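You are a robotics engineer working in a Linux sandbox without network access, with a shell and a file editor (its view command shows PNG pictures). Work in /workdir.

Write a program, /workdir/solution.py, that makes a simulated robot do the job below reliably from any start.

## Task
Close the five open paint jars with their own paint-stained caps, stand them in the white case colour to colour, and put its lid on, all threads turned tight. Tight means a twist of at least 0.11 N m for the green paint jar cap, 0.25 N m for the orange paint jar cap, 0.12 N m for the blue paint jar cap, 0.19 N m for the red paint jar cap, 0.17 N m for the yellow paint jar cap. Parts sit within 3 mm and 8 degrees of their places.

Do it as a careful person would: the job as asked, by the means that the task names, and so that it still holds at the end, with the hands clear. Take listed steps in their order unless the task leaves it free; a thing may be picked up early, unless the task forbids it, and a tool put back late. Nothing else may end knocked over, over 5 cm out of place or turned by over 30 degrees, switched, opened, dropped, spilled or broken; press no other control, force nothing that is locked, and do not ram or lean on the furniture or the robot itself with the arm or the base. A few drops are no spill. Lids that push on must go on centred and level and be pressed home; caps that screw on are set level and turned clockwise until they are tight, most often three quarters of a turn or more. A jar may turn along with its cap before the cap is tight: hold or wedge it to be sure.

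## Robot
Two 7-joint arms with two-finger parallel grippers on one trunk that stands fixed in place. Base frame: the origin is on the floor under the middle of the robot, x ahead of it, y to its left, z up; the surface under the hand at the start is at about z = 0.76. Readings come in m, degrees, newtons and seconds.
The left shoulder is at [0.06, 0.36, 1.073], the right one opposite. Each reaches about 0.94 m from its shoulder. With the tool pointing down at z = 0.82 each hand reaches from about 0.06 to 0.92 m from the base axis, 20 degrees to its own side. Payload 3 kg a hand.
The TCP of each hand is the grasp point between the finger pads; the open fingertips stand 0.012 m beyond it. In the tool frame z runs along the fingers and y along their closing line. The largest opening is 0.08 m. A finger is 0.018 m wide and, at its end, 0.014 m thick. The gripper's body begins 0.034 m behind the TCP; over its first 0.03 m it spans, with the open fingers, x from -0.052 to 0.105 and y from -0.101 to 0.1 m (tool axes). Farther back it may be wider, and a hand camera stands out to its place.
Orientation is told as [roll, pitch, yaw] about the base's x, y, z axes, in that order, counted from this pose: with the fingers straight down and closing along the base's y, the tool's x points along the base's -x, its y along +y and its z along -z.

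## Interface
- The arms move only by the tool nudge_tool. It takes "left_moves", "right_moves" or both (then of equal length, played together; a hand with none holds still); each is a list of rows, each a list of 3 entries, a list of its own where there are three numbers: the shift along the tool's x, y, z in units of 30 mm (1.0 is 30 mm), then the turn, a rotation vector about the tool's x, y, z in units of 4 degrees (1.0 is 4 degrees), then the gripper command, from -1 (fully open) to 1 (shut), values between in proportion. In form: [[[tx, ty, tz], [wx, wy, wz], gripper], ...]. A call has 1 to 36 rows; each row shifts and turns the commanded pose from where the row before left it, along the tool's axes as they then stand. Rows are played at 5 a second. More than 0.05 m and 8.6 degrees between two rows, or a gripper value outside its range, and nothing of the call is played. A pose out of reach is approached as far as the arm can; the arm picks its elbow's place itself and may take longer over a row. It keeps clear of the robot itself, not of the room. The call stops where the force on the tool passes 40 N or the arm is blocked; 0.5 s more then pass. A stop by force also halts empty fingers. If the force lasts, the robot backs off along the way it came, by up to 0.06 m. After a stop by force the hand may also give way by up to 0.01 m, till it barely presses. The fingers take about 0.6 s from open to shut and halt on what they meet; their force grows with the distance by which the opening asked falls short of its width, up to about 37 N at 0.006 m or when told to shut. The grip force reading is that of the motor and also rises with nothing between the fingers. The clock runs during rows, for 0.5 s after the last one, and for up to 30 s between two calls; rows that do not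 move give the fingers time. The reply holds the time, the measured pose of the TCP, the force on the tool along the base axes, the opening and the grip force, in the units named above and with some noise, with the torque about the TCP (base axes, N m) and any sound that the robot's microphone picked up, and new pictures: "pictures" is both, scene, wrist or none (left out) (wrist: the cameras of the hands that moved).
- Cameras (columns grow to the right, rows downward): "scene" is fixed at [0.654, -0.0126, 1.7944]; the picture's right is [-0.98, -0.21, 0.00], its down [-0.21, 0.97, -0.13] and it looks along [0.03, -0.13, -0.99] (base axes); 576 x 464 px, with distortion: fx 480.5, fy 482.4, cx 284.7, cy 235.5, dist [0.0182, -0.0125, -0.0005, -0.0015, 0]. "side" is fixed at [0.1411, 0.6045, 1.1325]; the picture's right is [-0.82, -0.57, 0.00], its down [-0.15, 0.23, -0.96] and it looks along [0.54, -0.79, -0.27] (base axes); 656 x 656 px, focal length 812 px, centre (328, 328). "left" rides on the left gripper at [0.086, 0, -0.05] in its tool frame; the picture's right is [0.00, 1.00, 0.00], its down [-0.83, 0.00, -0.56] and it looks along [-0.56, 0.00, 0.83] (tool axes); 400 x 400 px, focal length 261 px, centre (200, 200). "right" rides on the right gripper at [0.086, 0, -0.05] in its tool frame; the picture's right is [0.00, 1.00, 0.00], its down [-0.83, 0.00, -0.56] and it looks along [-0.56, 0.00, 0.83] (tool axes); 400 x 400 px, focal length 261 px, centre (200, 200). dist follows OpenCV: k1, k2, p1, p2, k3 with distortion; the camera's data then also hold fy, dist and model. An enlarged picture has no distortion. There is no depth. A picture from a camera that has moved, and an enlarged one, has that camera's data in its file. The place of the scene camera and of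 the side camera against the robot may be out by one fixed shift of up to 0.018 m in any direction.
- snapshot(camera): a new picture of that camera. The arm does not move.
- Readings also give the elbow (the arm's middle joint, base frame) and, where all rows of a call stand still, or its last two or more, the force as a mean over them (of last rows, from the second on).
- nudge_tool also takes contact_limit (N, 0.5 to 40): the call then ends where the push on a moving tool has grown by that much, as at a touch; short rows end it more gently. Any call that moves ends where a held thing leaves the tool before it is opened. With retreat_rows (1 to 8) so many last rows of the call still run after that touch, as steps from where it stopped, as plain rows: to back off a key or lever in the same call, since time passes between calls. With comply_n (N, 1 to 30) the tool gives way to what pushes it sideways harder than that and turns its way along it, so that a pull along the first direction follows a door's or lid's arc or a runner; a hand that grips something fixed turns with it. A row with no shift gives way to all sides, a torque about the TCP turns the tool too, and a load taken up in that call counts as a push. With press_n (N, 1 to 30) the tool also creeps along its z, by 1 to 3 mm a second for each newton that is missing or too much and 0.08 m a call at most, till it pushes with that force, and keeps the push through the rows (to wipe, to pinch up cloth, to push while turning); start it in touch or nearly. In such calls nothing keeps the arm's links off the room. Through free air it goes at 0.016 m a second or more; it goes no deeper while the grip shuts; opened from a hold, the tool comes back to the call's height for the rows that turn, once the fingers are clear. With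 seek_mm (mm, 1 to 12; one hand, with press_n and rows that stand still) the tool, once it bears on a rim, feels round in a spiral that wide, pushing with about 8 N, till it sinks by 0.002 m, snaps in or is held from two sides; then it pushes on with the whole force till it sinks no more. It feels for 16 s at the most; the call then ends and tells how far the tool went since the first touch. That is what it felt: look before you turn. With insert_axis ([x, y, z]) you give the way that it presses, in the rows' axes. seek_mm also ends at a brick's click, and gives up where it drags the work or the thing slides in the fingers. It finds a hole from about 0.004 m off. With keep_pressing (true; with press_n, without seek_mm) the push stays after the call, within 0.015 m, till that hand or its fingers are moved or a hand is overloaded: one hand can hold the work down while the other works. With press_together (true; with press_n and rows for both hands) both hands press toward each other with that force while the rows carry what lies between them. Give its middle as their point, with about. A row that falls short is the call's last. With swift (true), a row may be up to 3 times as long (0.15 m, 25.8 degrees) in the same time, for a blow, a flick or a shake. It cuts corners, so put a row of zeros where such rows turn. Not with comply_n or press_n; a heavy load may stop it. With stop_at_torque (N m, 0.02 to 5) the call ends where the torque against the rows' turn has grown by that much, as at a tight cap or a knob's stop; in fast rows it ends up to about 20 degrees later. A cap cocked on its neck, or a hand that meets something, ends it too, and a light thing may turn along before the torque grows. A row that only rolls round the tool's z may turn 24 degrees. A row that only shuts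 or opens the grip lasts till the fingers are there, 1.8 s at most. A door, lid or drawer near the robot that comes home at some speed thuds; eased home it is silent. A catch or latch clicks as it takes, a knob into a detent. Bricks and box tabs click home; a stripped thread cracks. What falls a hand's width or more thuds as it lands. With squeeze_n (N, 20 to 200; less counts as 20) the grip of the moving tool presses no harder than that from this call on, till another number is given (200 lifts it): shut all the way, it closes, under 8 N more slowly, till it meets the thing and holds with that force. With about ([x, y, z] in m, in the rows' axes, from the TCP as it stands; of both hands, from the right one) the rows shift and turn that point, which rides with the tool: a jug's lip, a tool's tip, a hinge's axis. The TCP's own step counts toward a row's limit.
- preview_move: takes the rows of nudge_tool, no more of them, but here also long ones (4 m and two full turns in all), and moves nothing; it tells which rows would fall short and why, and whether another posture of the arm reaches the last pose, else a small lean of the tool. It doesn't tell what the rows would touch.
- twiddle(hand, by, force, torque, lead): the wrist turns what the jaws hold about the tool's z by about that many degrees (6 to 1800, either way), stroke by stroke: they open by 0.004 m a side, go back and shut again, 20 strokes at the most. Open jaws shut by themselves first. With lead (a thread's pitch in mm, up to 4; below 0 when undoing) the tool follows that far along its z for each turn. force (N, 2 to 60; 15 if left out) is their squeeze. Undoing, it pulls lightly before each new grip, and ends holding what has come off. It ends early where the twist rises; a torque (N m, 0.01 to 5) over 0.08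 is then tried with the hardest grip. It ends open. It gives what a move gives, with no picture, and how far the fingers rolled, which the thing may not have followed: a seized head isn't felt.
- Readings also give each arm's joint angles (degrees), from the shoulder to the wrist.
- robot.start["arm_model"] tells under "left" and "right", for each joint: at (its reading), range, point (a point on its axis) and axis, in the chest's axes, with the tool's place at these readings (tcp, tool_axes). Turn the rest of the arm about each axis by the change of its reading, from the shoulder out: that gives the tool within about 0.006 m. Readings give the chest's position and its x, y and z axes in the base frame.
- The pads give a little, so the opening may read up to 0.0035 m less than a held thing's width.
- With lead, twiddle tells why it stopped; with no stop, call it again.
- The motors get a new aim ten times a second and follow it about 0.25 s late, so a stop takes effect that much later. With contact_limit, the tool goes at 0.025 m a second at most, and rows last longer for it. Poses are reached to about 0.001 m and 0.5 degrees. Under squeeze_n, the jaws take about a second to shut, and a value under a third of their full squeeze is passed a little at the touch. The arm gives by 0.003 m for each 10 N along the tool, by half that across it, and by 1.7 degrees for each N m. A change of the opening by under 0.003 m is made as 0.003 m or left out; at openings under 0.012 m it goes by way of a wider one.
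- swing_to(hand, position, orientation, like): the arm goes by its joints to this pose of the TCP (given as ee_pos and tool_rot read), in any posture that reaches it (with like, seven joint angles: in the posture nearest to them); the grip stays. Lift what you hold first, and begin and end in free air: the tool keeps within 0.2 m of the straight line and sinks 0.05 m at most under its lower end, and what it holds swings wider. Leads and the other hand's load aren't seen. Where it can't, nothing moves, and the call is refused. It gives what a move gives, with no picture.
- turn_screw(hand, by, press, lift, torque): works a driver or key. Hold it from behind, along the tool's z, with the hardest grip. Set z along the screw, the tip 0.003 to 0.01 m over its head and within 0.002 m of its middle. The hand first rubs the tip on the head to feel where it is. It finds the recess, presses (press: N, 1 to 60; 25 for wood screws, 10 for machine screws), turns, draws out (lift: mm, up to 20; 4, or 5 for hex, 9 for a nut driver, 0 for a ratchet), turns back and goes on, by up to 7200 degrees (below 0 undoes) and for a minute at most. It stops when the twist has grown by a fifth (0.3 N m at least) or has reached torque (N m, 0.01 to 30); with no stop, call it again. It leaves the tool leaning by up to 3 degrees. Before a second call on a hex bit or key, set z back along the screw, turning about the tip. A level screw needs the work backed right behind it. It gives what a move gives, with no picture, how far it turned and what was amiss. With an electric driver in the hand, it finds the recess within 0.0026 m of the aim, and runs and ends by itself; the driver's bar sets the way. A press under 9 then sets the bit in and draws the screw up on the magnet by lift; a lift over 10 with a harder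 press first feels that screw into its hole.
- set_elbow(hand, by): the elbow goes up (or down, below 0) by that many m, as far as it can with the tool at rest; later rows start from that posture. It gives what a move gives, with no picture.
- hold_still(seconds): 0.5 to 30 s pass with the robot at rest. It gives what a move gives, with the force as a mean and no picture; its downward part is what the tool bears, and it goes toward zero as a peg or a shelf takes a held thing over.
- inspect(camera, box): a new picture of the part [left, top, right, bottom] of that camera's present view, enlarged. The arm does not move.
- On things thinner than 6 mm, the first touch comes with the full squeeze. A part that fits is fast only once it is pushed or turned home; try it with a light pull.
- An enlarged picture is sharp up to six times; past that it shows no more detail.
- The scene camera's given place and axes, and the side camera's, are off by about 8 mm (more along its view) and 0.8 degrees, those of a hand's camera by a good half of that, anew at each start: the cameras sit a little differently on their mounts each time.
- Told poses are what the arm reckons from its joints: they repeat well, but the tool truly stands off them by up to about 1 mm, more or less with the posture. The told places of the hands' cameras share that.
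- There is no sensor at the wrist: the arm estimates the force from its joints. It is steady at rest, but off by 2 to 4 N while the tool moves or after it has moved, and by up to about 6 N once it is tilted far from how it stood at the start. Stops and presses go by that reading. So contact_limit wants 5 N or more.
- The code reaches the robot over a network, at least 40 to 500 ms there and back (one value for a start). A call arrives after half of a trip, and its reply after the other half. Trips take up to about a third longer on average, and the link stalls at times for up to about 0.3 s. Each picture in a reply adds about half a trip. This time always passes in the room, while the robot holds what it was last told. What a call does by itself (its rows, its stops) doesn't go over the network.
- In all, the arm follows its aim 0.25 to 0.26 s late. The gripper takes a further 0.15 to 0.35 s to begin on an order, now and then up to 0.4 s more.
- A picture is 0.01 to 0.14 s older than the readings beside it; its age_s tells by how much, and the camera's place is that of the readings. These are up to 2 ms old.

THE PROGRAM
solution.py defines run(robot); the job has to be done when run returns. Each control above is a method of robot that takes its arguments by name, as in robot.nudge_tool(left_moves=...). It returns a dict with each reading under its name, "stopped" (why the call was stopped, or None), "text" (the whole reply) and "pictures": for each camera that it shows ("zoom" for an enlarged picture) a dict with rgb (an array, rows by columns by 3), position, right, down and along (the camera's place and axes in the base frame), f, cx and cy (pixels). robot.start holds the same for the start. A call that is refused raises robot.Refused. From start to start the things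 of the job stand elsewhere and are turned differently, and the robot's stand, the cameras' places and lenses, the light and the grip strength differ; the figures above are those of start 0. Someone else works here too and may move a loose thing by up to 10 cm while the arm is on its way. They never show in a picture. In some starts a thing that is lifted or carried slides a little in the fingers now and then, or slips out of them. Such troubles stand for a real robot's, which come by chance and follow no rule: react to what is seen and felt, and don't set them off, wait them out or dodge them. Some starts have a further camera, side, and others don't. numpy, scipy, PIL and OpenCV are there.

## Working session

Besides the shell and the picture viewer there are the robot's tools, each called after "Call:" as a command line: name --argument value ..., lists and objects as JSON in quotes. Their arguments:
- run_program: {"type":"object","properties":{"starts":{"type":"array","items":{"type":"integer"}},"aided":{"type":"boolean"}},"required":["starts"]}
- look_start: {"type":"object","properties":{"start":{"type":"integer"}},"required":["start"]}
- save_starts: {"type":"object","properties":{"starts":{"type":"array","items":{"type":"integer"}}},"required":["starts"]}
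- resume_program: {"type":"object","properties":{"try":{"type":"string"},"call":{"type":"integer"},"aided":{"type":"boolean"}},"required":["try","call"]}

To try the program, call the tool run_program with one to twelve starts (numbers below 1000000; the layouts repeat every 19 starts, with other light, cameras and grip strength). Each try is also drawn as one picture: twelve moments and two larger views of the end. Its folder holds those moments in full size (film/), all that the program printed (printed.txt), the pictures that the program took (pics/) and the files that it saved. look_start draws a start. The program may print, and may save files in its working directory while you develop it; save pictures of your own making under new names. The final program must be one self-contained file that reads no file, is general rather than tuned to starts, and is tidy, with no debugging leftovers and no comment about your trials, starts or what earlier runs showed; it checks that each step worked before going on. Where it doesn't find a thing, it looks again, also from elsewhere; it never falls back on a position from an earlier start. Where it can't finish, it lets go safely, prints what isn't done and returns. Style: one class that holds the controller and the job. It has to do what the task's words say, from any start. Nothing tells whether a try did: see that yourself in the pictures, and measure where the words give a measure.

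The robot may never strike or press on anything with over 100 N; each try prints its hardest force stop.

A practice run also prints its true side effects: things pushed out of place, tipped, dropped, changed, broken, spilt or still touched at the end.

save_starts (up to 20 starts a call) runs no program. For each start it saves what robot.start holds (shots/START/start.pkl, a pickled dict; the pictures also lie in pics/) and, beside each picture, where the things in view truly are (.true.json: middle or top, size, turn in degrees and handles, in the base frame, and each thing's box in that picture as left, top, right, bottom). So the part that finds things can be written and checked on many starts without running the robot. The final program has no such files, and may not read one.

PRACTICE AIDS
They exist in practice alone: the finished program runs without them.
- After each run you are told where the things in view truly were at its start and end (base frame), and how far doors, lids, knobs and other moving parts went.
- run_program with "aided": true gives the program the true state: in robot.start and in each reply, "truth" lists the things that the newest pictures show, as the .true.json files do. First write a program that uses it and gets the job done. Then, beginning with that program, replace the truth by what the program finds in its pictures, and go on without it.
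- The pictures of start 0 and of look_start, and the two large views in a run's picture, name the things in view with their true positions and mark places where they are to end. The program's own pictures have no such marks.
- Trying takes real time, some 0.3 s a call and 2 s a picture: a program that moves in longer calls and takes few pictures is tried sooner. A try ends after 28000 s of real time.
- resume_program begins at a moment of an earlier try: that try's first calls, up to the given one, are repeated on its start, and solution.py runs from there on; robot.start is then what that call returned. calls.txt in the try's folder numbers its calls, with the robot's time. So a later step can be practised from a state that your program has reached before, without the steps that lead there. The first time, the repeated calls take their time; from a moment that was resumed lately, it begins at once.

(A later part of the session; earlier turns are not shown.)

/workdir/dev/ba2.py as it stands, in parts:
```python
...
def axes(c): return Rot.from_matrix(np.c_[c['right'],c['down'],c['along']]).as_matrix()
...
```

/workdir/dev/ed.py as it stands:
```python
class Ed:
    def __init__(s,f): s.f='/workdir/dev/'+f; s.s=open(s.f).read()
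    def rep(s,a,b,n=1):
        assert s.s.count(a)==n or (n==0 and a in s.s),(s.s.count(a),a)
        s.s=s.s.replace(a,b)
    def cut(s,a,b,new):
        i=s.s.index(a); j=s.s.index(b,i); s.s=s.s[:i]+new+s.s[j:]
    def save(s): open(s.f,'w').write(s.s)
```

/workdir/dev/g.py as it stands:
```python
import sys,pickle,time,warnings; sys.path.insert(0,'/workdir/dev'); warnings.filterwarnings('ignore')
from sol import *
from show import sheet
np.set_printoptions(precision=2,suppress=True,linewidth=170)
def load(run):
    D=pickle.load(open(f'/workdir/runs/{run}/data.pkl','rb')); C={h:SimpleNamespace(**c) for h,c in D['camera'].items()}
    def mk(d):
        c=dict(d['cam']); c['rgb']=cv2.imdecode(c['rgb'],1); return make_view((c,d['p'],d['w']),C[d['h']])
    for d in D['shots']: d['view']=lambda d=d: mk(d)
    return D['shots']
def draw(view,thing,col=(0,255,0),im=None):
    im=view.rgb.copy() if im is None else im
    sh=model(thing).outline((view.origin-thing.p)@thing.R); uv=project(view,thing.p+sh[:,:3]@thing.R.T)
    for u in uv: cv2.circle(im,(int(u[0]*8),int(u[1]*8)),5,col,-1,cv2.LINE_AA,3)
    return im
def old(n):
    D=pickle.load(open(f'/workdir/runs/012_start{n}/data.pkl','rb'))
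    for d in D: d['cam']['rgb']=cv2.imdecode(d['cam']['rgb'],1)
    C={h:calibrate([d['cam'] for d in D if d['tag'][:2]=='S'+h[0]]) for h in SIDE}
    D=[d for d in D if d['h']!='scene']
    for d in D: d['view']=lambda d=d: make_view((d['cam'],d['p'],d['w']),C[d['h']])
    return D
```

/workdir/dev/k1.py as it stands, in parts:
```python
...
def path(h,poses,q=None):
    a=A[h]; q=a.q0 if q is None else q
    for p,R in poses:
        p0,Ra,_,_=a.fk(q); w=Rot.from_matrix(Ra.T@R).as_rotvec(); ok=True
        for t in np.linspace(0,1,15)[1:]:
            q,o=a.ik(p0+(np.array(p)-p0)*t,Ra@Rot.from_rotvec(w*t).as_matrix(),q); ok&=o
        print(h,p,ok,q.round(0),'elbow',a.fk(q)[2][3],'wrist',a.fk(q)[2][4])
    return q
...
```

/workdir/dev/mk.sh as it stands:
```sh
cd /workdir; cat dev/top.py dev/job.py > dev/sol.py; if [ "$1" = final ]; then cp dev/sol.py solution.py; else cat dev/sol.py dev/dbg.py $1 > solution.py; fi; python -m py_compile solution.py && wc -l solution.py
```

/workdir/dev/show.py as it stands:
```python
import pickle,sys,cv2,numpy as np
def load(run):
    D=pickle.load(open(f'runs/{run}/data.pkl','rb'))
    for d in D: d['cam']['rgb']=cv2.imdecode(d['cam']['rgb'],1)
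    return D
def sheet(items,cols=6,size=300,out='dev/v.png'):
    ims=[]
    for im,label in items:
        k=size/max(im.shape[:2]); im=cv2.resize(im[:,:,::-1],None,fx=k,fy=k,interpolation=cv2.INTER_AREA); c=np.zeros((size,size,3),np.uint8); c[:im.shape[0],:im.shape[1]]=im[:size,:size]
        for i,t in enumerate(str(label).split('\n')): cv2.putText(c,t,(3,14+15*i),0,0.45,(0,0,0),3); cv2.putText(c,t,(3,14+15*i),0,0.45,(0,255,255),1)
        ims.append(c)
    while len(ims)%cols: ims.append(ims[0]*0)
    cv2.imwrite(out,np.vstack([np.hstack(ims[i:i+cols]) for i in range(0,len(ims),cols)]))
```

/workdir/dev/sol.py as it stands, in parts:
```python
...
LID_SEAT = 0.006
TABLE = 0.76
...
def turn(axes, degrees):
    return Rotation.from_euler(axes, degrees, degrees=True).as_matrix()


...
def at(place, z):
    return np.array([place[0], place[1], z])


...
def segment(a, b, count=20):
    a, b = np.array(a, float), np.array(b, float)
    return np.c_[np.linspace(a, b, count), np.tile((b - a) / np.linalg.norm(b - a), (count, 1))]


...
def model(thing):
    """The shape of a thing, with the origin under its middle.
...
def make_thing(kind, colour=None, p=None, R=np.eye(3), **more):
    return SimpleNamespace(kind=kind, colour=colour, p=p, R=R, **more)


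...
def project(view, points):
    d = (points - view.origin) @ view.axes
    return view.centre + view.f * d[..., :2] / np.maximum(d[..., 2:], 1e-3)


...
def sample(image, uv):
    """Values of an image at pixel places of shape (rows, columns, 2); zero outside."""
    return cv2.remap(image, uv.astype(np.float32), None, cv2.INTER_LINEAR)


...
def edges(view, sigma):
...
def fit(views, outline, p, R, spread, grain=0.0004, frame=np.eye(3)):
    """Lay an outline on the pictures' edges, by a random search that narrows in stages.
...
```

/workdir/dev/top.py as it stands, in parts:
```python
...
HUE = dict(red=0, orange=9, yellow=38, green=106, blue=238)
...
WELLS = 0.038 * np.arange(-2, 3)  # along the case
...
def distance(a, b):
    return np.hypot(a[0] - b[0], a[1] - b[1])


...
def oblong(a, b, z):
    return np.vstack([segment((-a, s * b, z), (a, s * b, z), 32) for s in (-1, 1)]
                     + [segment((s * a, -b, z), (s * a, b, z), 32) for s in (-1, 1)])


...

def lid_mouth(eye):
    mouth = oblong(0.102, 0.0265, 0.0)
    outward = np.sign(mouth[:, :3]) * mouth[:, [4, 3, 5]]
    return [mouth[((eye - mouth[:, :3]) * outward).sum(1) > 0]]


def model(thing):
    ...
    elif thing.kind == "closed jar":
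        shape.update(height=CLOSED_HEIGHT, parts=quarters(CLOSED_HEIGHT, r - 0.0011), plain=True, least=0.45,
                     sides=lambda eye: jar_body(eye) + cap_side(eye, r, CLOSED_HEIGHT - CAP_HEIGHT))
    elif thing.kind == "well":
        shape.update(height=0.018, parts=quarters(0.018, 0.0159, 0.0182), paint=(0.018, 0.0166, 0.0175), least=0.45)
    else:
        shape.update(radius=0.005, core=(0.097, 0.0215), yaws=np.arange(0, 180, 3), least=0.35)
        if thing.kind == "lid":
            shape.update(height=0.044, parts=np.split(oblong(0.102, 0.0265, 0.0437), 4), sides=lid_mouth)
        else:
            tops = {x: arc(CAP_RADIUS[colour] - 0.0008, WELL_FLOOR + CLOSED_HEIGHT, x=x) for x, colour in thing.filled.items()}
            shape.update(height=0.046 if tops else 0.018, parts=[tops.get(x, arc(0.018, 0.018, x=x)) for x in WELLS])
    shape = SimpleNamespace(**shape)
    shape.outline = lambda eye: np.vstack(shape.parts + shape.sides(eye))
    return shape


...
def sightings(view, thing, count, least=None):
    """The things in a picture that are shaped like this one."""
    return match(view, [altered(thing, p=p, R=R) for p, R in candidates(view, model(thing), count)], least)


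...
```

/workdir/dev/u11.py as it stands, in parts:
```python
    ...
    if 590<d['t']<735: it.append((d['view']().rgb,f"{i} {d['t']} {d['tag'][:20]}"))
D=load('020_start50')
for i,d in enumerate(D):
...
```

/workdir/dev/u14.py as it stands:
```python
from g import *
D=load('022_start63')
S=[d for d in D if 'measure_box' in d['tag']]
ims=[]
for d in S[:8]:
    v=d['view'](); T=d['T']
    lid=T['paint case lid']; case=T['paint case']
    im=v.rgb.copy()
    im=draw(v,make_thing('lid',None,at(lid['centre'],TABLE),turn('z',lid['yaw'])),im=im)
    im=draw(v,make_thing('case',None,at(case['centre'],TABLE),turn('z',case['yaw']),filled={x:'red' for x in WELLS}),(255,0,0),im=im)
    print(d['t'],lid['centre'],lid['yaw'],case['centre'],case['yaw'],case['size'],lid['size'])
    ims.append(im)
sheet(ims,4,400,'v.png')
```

View /workdir/dev/v.png

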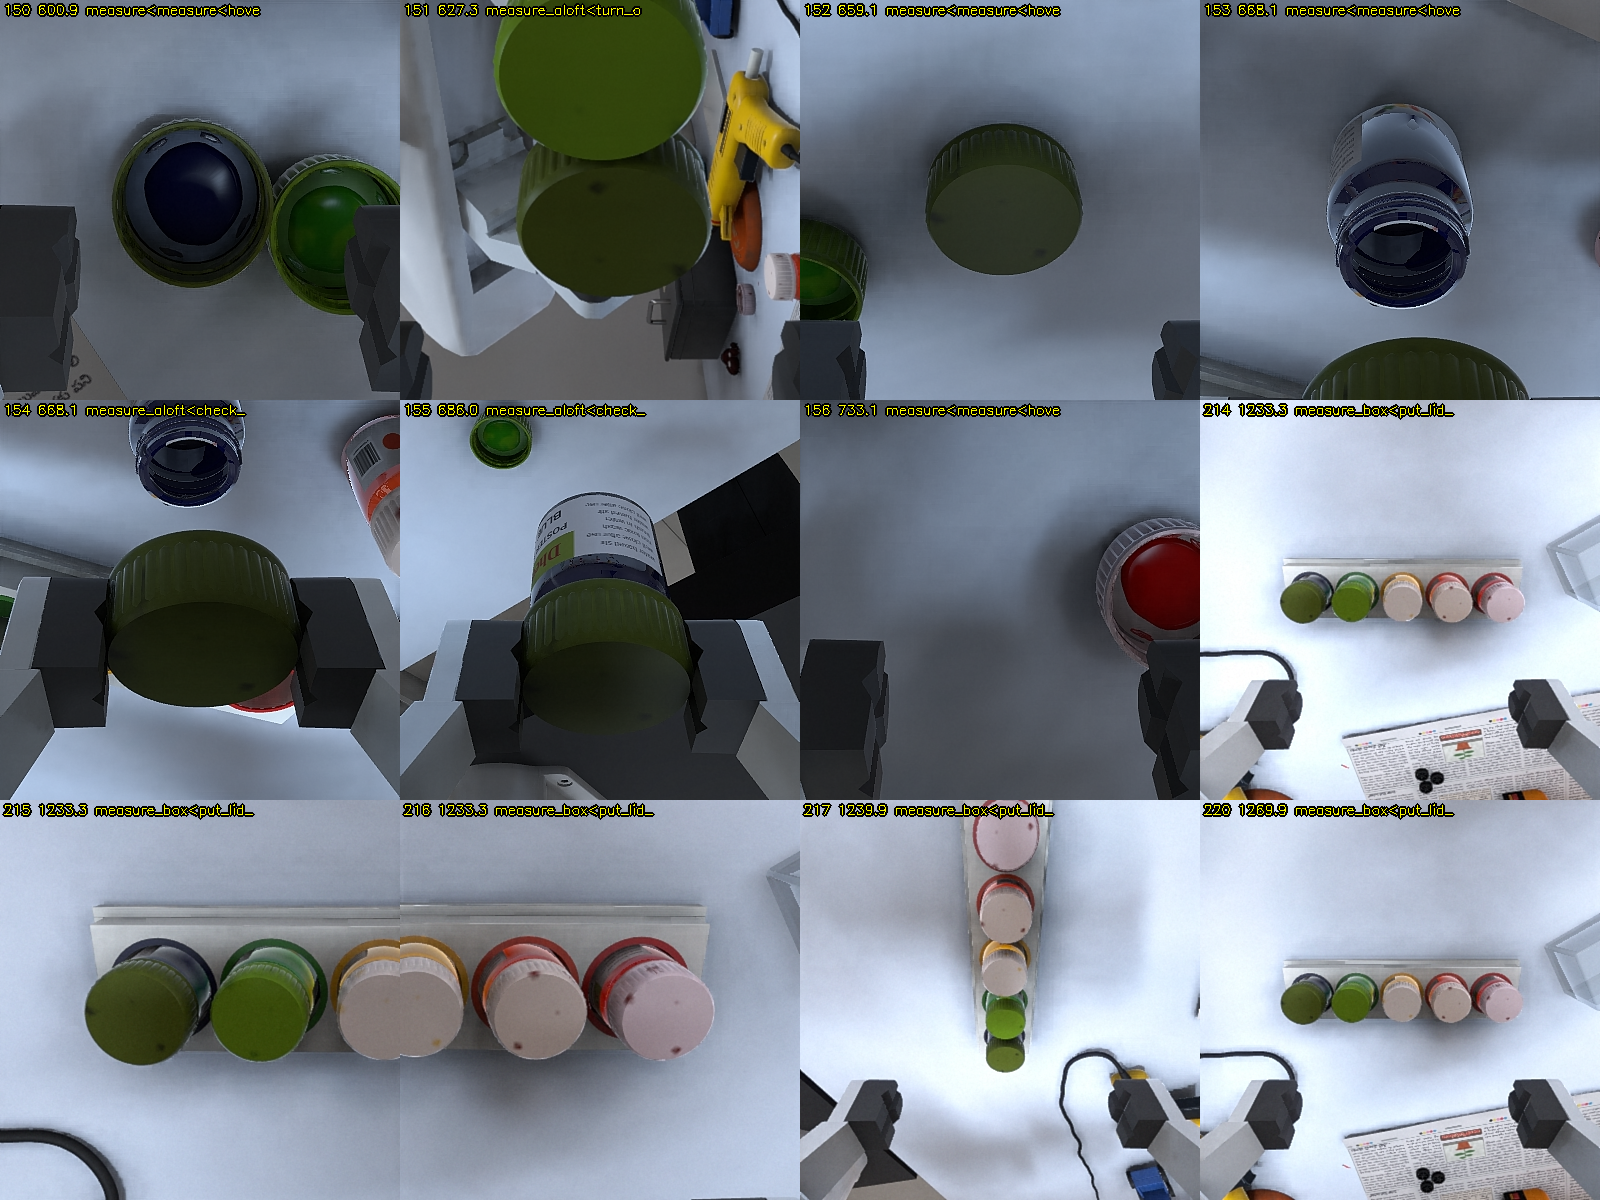

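```bash
cd /workdir/dev && sed -i "s/ims.append(im)/ims.append((im,str(d['t'])))/; /print(d/d" u14.py && python u14.py
```

```text
(no output)
```

View /workdir/dev/v.png

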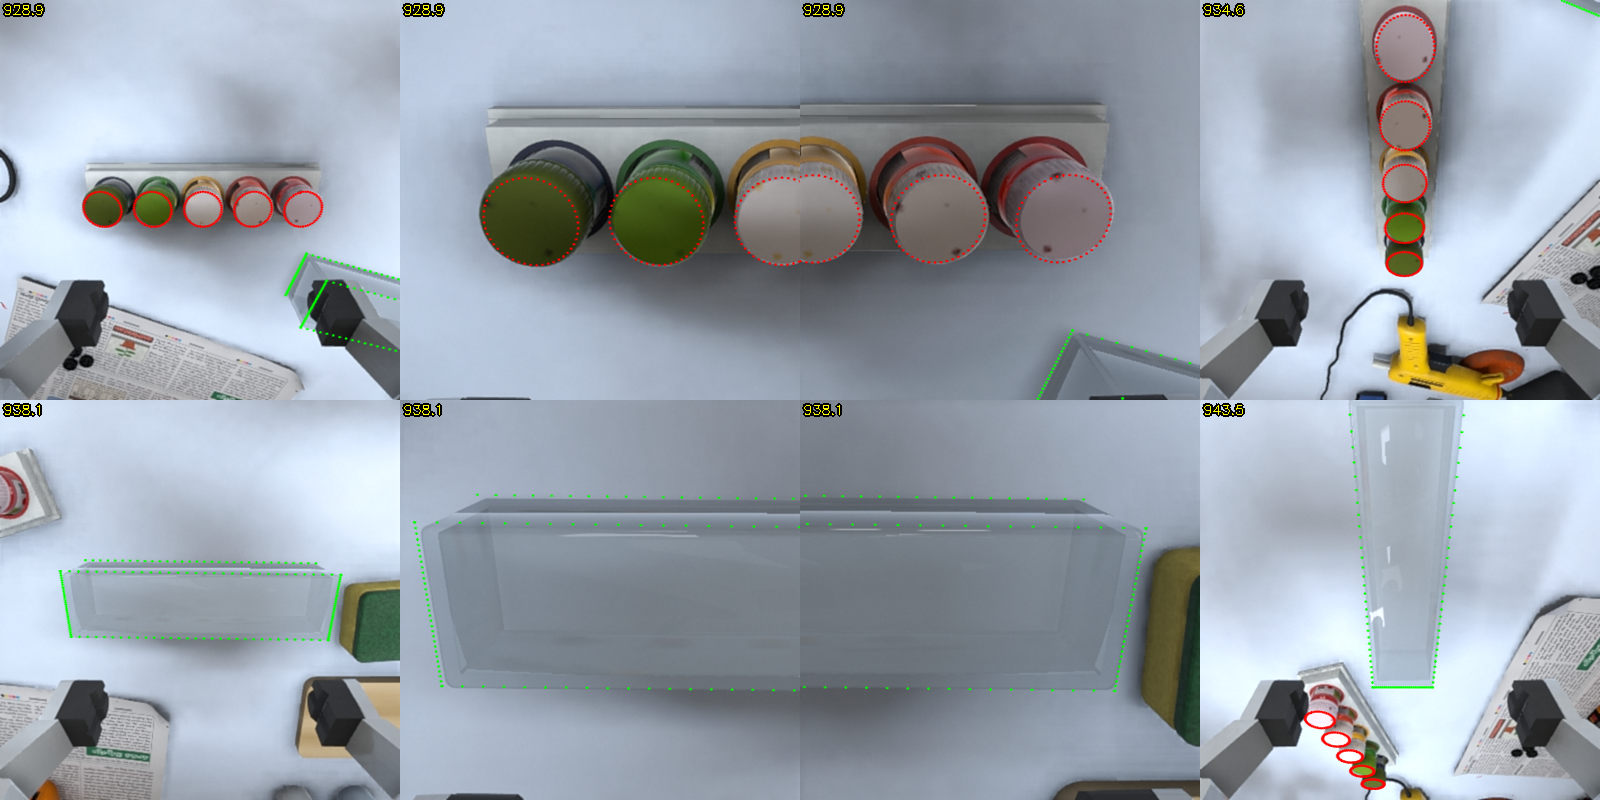

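```bash
cd /workdir/dev && cat > u15.py <<'E'
from g import *
import glob,os
out={}
for r in sorted(glob.glob('../runs/02[012]_start*')):
    r=os.path.basename(r); D=load(r)
    S=[d for d in D if 'measure_box' in d['tag'] or 'check_lid' in d['tag']]
    S=S[:8]+[d for d in S if 'check_lid' in d['tag']][:2]
    if len(S)<8: continue
    out[r]=[(d['view'](),d['T']['paint case'],d['T']['paint case lid'],d['tag']) for d in S]
pickle.dump(out,open('lid.pkl','wb'))
ims=[]
for r,S in list(out.items())[:20]:
    v,_,lid,_=S[5]; v2=S[6][0]
    ims.append((np.hstack([v.rgb[:,:200],v2.rgb[:,200:]]),r[-7:]))
sheet(ims,5,320,'v.png')
E
python u15.py
```

```text
(no output)
```

View /workdir/dev/v.png

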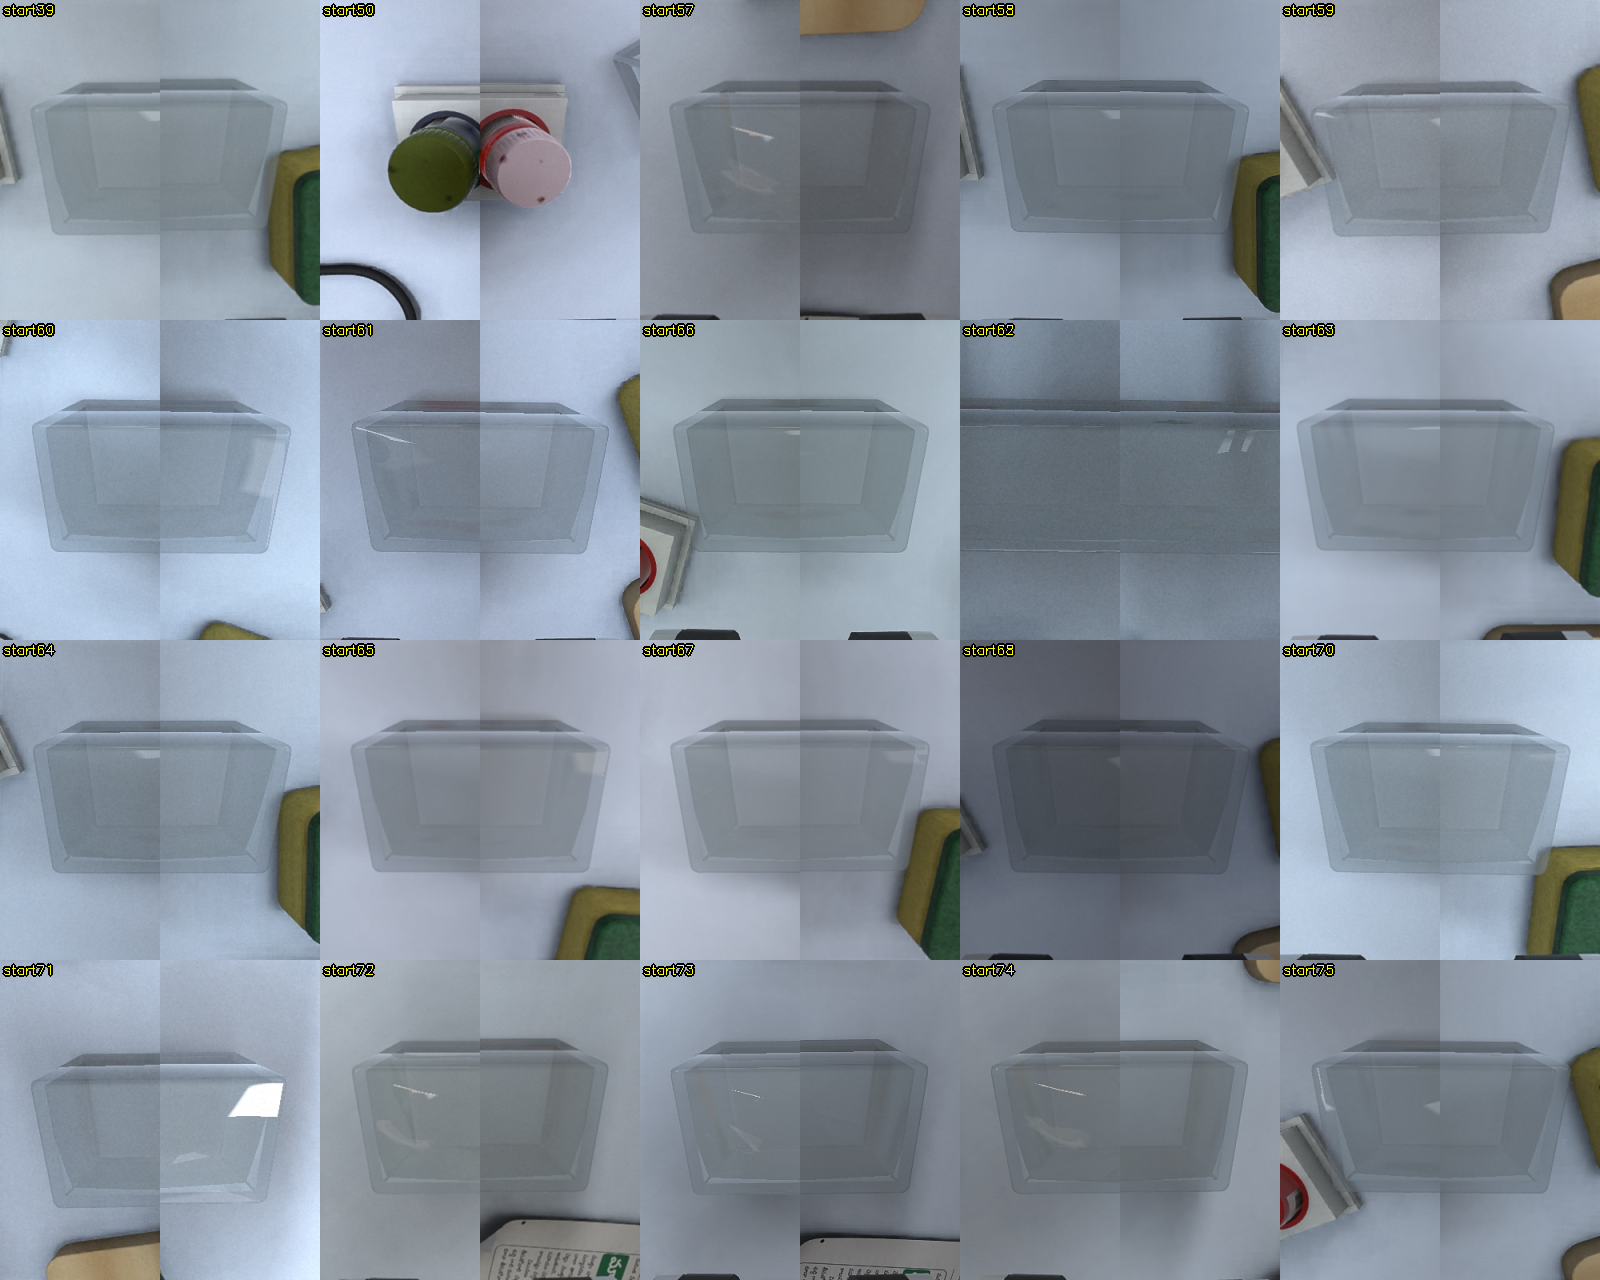

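```bash
cd /workdir/dev && cat > u16.py <<'E'
from g import *
O=pickle.load(open('lid.pkl','rb')); O.pop('020_start50')
xs=np.arange(0.070,0.112,0.0005); ys=np.arange(0.012,0.034,0.0005)
def sup(v,shape,p,R):
    P=p+shape[:,:3]@R.T; uv=project(v,P); al=project(v,P+1e-4*shape[:,3:]@R.T)-uv; a=2*np.arctan2(al[:,1],al[:,0])
    ok=sample(v.valid,uv[None])[0]>0.5
    if ok.sum()<5: return np.nan
    return (sample(edges(v,1.0),uv[None])[0]*-np.c_[np.cos(a),np.sin(a)]).sum(1)[ok].mean()
PX=[];PY=[];PA=[]
for r,S in O.items():
    lid=S[5][2]; p=at(lid['centre'],TABLE); R=turn('z',lid['yaw']); H=[S[5][0],S[6][0]]
    p2,R2,s=fit(H,model(make_thing('lid')).outline,p,R,[0.001,0.003,0,0,0,1],0.0005,R)
    prof={sg:np.nanmax([[sup(v,segment((sg*x,-0.018,0.0437),(sg*x,0.018,0.0437)),p2,R2) for x in xs] for v in H],0) for sg in(-1,1)}
    PX.append(prof[1]+prof[-1])
    m=(xs>0.099)&(xs<0.105); m2=(xs>0.092)&(xs<0.0985)
    print(r,((p2-p)@R*1000)[:2],[ (xs[m][prof[s][m].argmax()]*1000).round(1) for s in(-1,1)],[ (xs[m2][prof[s][m2].argmax()]*1000).round(1) for s in(-1,1)],'%.2f %.2f %.2f %.2f'%(prof[-1][m].max(),prof[1][m].max(),prof[-1][m2].max(),prof[1][m2].max()))
print(np.c_[xs*1000,np.mean(PX,0)/2][30:].T)
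E
python u16.py | sed 's/np.float64//g'
```

```text
020_start39 [-0.32 -0.08] [(100.0), (102.0)] [(95.0), (97.0)] 0.59 0.78 0.73 0.43
021_start57 [-0.62 -0.85] [(102.0), (102.0)] [(96.5), (96.0)] 0.66 0.71 0.34 0.23
021_start58 [-1.08  1.18] [(101.5), (101.5)] [(96.5), (96.5)] 0.73 0.77 0.64 0.59
021_start59 [ 0.52 -1.29] [(102.0), (101.0)] [(96.0), (95.5)] 0.68 0.41 0.19 0.22
021_start60 [0.2  1.02] [(101.0), (102.0)] [(95.0), (97.0)] 0.79 0.83 0.17 0.41
021_start61 [0.39 0.22] [(102.0), (100.5)] [(97.0), (95.0)] 0.79 0.75 0.46 0.35
021_start66 [-0.79 -0.54] [(102.0), (100.5)] [(97.0), (95.5)] 0.87 0.58 0.67 0.77
022_start62 [1.02 0.8 ] [(102.0), (101.5)] [(96.5), (96.0)] 0.79 0.32 0.29 0.34
022_start63 [-1.16  0.37] [(100.0), (102.0)] [(95.5), (97.0)] 0.73 0.90 0.59 0.67
022_start64 [-0.36 -0.17] [(100.5), (102.0)] [(95.0), (97.0)] 0.49 0.77 0.26 0.57
022_start65 [ 0.05 -0.87] [(102.0), (101.0)] [(96.5), (96.0)] 0.72 0.80 0.48 0.51
022_start67 [-0.28  1.93] [(101.0), (102.0)] [(95.5), (96.5)] 0.69 0.82 0.50 0.55
022_start68 [ 0.11 -0.56] [(101.0), (102.0)] [(96.0), (97.0)] 0.63 0.73 0.35 0.44
022_start70 [0.7 0.3] [(102.0), (101.0)] [(96.5), (95.5)] 0.74 0.75 0.35 0.40
022_start71 [-1.58  0.15] [(102.0), (101.5)] [(96.5), (96.0)] 0.78 0.30 0.31 0.39
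022_start72 [-0.26 -0.97] [(102.0), (101.0)] [(96.5), (96.0)] 0.74 0.75 0.44 0.59
022_start73 [-2.15 -1.37] [(102.0), (101.5)] [(96.5), (96.5)] 0.80 0.71 0.60 0.67
022_start74 [-0.15  0.18] [(102.0), (101.0)] [(96.5), (96.0)] 0.71 0.70 0.62 0.71
022_start75 [-1.35 -0.56] [(99.5), (102.0)] [(94.0), (96.5)] 0.56 0.72 0.39 0.43
[[ 85.    85.5   86.    86.5   87.    87.5   88.    88.5   89.    89.5   90.    90.5   91.    91.5   92.    92.5   93.    93.5   94.    94.5   95.    95.5   96.
   96.5   97.    97.5   98.    98.5   99.    99.5  100.   100.5  101.   101.5  102.   102.5  103.   103.5  104.   104.5  105.   105.5  106.   106.5  107.   107.5
  108.   108.5  109.   109.5  110.   110.5  111.   111.5 ]
 [ -0.    -0.     0.     0.     0.     0.01   0.    -0.    -0.01  -0.01  -0.01  -0.    -0.     0.     0.01   0.03   0.04   0.06   0.08   0.12   0.17   0.22   0.26
    0.3    0.23   0.06   0.03   0.03   0.03   0.06   0.14   0.22   0.34   0.41   0.46   0.15   0.03   0.02   0.03   0.03   0.02   0.03   0.04   0.03   0.03   0.03
    0.04   0.03   0.03   0.03   0.03   0.03   0.03   0.03]]
```

```bash
cd /workdir/dev && python - <<'E'
from ed import Ed
e=Ed('top.py')
e.rep('''def lid_mouth(eye):
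    mouth = oblong(0.102, 0.0265, 0.0)
    outward = np.sign(mouth[:, :3]) * mouth[:, [4, 3, 5]]
    return [mouth[((eye - mouth[:, :3]) * outward).sum(1) > 0]]
''','''def lid_walls(eye):
    """The edges of the clear lid's mouth that face the eye, and the inner edges of its end walls."""
    mouth = oblong(0.1014, 0.0265, 0.0)
    outward = np.sign(mouth[:, :3]) * mouth[:, [4, 3, 5]]
    return [mouth[((eye - mouth[:, :3]) * outward).sum(1) > 0], oblong(0.0961, 0.02, 0.0437)[64:]]
''')
e.rep("parts=np.split(oblong(0.102, 0.0265, 0.0437), 4), sides=lid_mouth","parts=np.split(oblong(0.1014, 0.0265, 0.0437), 4), sides=lid_walls")
e.save()
E
sh mk.sh; cat > u17.py <<'E'
from g import *
O=pickle.load(open('lid.pkl','rb')); O.pop('020_start50')
for r,S in O.items():
    lid=S[5][2]; p=at(lid['centre'],TABLE); R=turn('z',lid['yaw']); H=[S[5][0],S[6][0]]; th=make_thing('lid',None,p,R); o=model(th).outline
    f=sightings(S[4][0],th,3); f=[x for x in f if distance(x.p,p)<0.02]
    res=[]
    for dx in (-0.007,0,0.007):
        p2,R2,s=fit(H,o,p+dx*R[:,0],R,[0.007,0.002,0,0,0,1],0.0005,R); res.append('%.1f/%.2f'%(((p2-p)@R*1000)[0],s))
    p3,R3,s3=fit([S[7][0]],o,p2,R2,[0.002,0.002,0,0,0,0.7],0.0007,R)
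    # case
    c=S[1][1]; cp=at(c['centre'],TABLE); cR=turn('z',c['yaw']); cR=cR if True else cR
    best=None
    for k in (1,-1):
        ct=make_thing('case',None,cp,cR,filled={x:c_ for x,c_ in zip(WELLS*k,HUE)})
        q=fit([S[1][0],S[2][0]],model(ct).outline,cp,cR,[0.002,0.002,0,0,0,1],0.0005)
        if best is None or q[2]>best[2]: best=q
    camx=lambda v,R: np.sign(v.axes[:,0]@R[:,0])
    print(r,'across',[(((x.p-p)@R*1000)[0].round(1).item(),round(x.support,2)) for x in f[:1]],'halves',res,'along',((p3-p)@R*1000)[:2],'%.2f'%s3,'| lid-case err (camera right) %.1f %.1f'%(camx(H[0],R)*((p2-p)@R*1000)[0],camx(S[1][0],cR)*((best[0]-cp)@cR*1000)[0]))
E
python u17.py
```

```text
1339 solution.py
020_start39 across [(0.5, 0.62)] halves ['0.6/0.49', '0.6/0.49', '0.6/0.49'] along [ 2.8  -0.89] 0.48 | lid-case err (camera right) -0.6 -0.2
021_start57 across [(-0.1, 0.44)] halves ['-0.7/0.41', '-0.7/0.41', '-0.7/0.41'] along [ 1.04 -1.38] 0.43 | lid-case err (camera right) 0.7 -0.4
021_start58 across [(-1.0, 0.64)] halves ['-1.1/0.56', '-1.1/0.56', '-1.1/0.56'] along [-2.3  0.9] 0.52 | lid-case err (camera right) 1.1 1.5
021_start59 across [(0.2, 0.38)] halves ['0.1/0.36', '0.1/0.36', '0.1/0.36'] along [ 3.32 -0.51] 0.45 | lid-case err (camera right) -0.1 0.4
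021_start60 across [(0.9, 0.53)] halves ['0.8/0.47', '0.8/0.47', '0.8/0.47'] along [ 2.22 -0.09] 0.55 | lid-case err (camera right) -0.8 -0.2
021_start61 across [(-0.5, 0.63)] halves ['-0.5/0.51', '-0.5/0.51', '-0.5/0.51'] along [-2.05  0.83] 0.68 | lid-case err (camera right) 0.5 0.4
021_start66 across [(-1.4, 0.67)] halves ['-1.5/0.60', '-1.6/0.60', '-1.6/0.60'] along [-2.25 -0.02] 0.50 | lid-case err (camera right) 1.6 -1.6
022_start62 across [(0.3, 0.48)] halves ['0.6/0.40', '0.6/0.40', '0.7/0.40'] along [-0.14  1.41] 0.41 | lid-case err (camera right) 0.7 -0.4
022_start63 across [(-0.6, 0.58)] halves ['-0.5/0.59', '-0.5/0.59', '-0.5/0.59'] along [-2.9   0.09] 0.64 | lid-case err (camera right) 0.5 0.8
022_start64 across [(0.5, 0.61)] halves ['0.4/0.44', '0.4/0.44', '0.4/0.44'] along [-0.01  0.02] 0.41 | lid-case err (camera right) -0.4 0.5
022_start65 across [(-0.3, 0.61)] halves ['-0.3/0.58', '-0.3/0.58', '-0.3/0.58'] along [-0.73 -0.2 ] 0.57 | lid-case err (camera right) 0.3 0.8
022_start67 across [(0.2, 0.64)] halves ['0.2/0.56', '0.2/0.56', '0.2/0.56'] along [-0.02 -0.15] 0.61 | lid-case err (camera right) -0.2 -0.0
022_start68 across [(0.5, 0.46)] halves ['0.5/0.50', '0.5/0.50', '0.5/0.50'] along [-1.27  0.22] 0.56 | lid-case err (camera right) -0.5 0.5
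022_start70 across [(0.2, 0.59)] halves ['0.1/0.51', '0.1/0.51', '0.1/0.51'] along [0.29 0.28] 0.59 | lid-case err (camera right) -0.1 -0.8
022_start71 across [(-2.0, 0.44)] halves ['-1.9/0.35', '-1.9/0.35', '-1.9/0.35'] along [-0.11  1.76] 0.41 | lid-case err (camera right) -1.9 -0.8
022_start72 across [(-0.6, 0.53)] halves ['-0.6/0.56', '-0.6/0.56', '-0.6/0.56'] along [-2.43 -0.23] 0.49 | lid-case err (camera right) 0.6 1.1
022_start73 across [(-2.2, 0.56)] halves ['-2.0/0.58', '-2.0/0.59', '-2.0/0.59'] along [-3.46  0.23] 0.49 | lid-case err (camera right) 2.0 1.4
022_start74 across [(-0.4, 0.69)] halves ['-0.5/0.66', '-0.4/0.66', '-0.5/0.66'] along [ 0.49 -0.1 ] 0.49 | lid-case err (camera right) 0.5 0.2
022_start75 across [(-0.2, 0.54)] halves ['-0.8/0.38', '-0.8/0.38', '-0.8/0.38'] along [0.24 0.22] 0.56 | lid-case err (camera right) -0.8 0.1
```

```bash
cd /workdir/dev && cat > u18.py <<'E'
from g import *
import glob,os,sol
O=pickle.load(open('lid.pkl','rb'))
for r in sorted(glob.glob('../runs/02[12]_start*')):
    r=os.path.basename(r); D=load(r)
    S=[d for d in D if d['tag'].startswith('<listcomp') or d['tag']=='survey' or d['tag'].startswith('survey')][:6]
    lid=O[r][0][2]; p=at(lid['centre'],TABLE)
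    good=[];bad=[]
    for d in S:
        for x in sightings(d['view'](),make_thing('lid'),3):
            (good if distance(x.p,p)<0.015 else bad).append((round(x.support,2),round(distance(x.p,p)*1000)))
    old=[l.split()[-2] for l in open(f'../runs/{r}/log.txt') if 'found  lid' in l]
    chk=''
    if len(O[r])==10:
        c=O[r][9][1]; seat=at(c['centre'],TABLE+LID_SEAT); R=turn('z',c['yaw'])
        q=fit([O[r][8][0],O[r][9][0]],model(make_thing('lid')).outline,seat,R,[0.003,0.003,0.003,0,2,1.5],0.0005,R); chk=((q[0]-seat)@R*1000,'%.3f'%q[1][2,0],'%.2f'%q[2])
    print(r,len(S),'old',old,'good',good,'bad',bad,*chk)
E
python u18.py
```

```text
021_start57 6 old ['0.61'] good [(0.5, 3)] bad [(0.37, 92), (0.36, 457)] [-0.1  -0.33  0.41] 0.013 0.49
021_start58 6 old ['0.75'] good [(0.7, 2)] bad [(0.35, 231), (0.45, 472), (0.37, 425)] [-0.2   0.78  0.33] 0.005 0.64
021_start59 6 old ['0.65'] good [(0.37, 10), (0.58, 15)] bad [(0.38, 214)] [ 0.4  -1.49 -0.3 ] -0.002 0.44
021_start60 6 old ['0.73'] good [(0.68, 2)] bad [(0.46, 471), (0.4, 450), (0.38, 237)] [ 0.82  0.58 -0.01] 0.004 0.47
021_start61 6 old ['0.69'] good [(0.66, 2), (0.61, 5)] bad [(0.36, 262), (0.37, 324), (0.39, 34)] [ 1.22 -1.23  0.49] -0.004 0.52
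021_start66 6 old ['0.55'] good [(0.57, 15), (0.5, 3)] bad [] [-1.15  0.86 -0.55] -0.001 0.59
022_start62 6 old ['0.55'] good [(0.42, 1)] bad [(0.39, 386), (0.41, 228), (0.36, 243)] [ 0.78 -1.84  1.14] 0.003 0.50
022_start63 6 old ['0.62'] good [(0.55, 5), (0.47, 4), (0.4, 8)] bad [(0.4, 29), (0.43, 432), (0.36, 300), (0.46, 214)]
022_start64 6 old ['0.56'] good [(0.62, 9)] bad [(0.38, 242), (0.35, 419)] [ 0.72 -0.43 -0.15] 0.001 0.48
022_start65 6 old ['0.76'] good [(0.74, 0)] bad [(0.48, 473), (0.5, 437), (0.42, 427), (0.35, 569), (0.38, 251)] [-0.36  0.18  0.15] -0.010 0.56
022_start67 6 old ['0.73'] good [(0.71, 3)] bad [(0.36, 231)] [ 0.82  1.27 -0.6 ] -0.005 0.56
022_start68 6 old ['0.57'] good [(0.47, 3), (0.6, 10)] bad [(0.4, 261), (0.35, 25), (0.41, 331)] [ 1.03 -0.84  0.1 ] -0.002 0.50
022_start70 6 old ['0.74'] good [(0.72, 1)] bad [(0.4, 457), (0.36, 468)] [ 0.74  0.46 -0.06] -0.005 0.50
022_start71 6 old ['0.66'] good [(0.52, 4)] bad [(0.43, 413)] [ 1.88 -0.82 -0.46] 0.004 0.49
022_start72 6 old ['0.61'] good [(0.44, 1)] bad [(0.42, 447), (0.39, 381), (0.36, 25), (0.36, 277)] [ 0.33 -1.06 -0.01] 0.007 0.59
022_start73 6 old ['0.76'] good [(0.54, 1), (0.66, 1)] bad [(0.47, 307)] [-0.71  0.38  0.87] 0.006 0.65
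022_start74 6 old ['0.74'] good [(0.72, 2), (0.55, 2)] bad [(0.37, 131), (0.36, 457), (0.43, 21), (0.41, 273)] [0.55 0.68 0.12] 0.003 0.64
022_start75 6 old ['0.66'] good [(0.61, 2), (0.48, 11)] bad [(0.42, 260), (0.41, 241)] [-0.15  0.4  -1.29] 0.002 0.57
```

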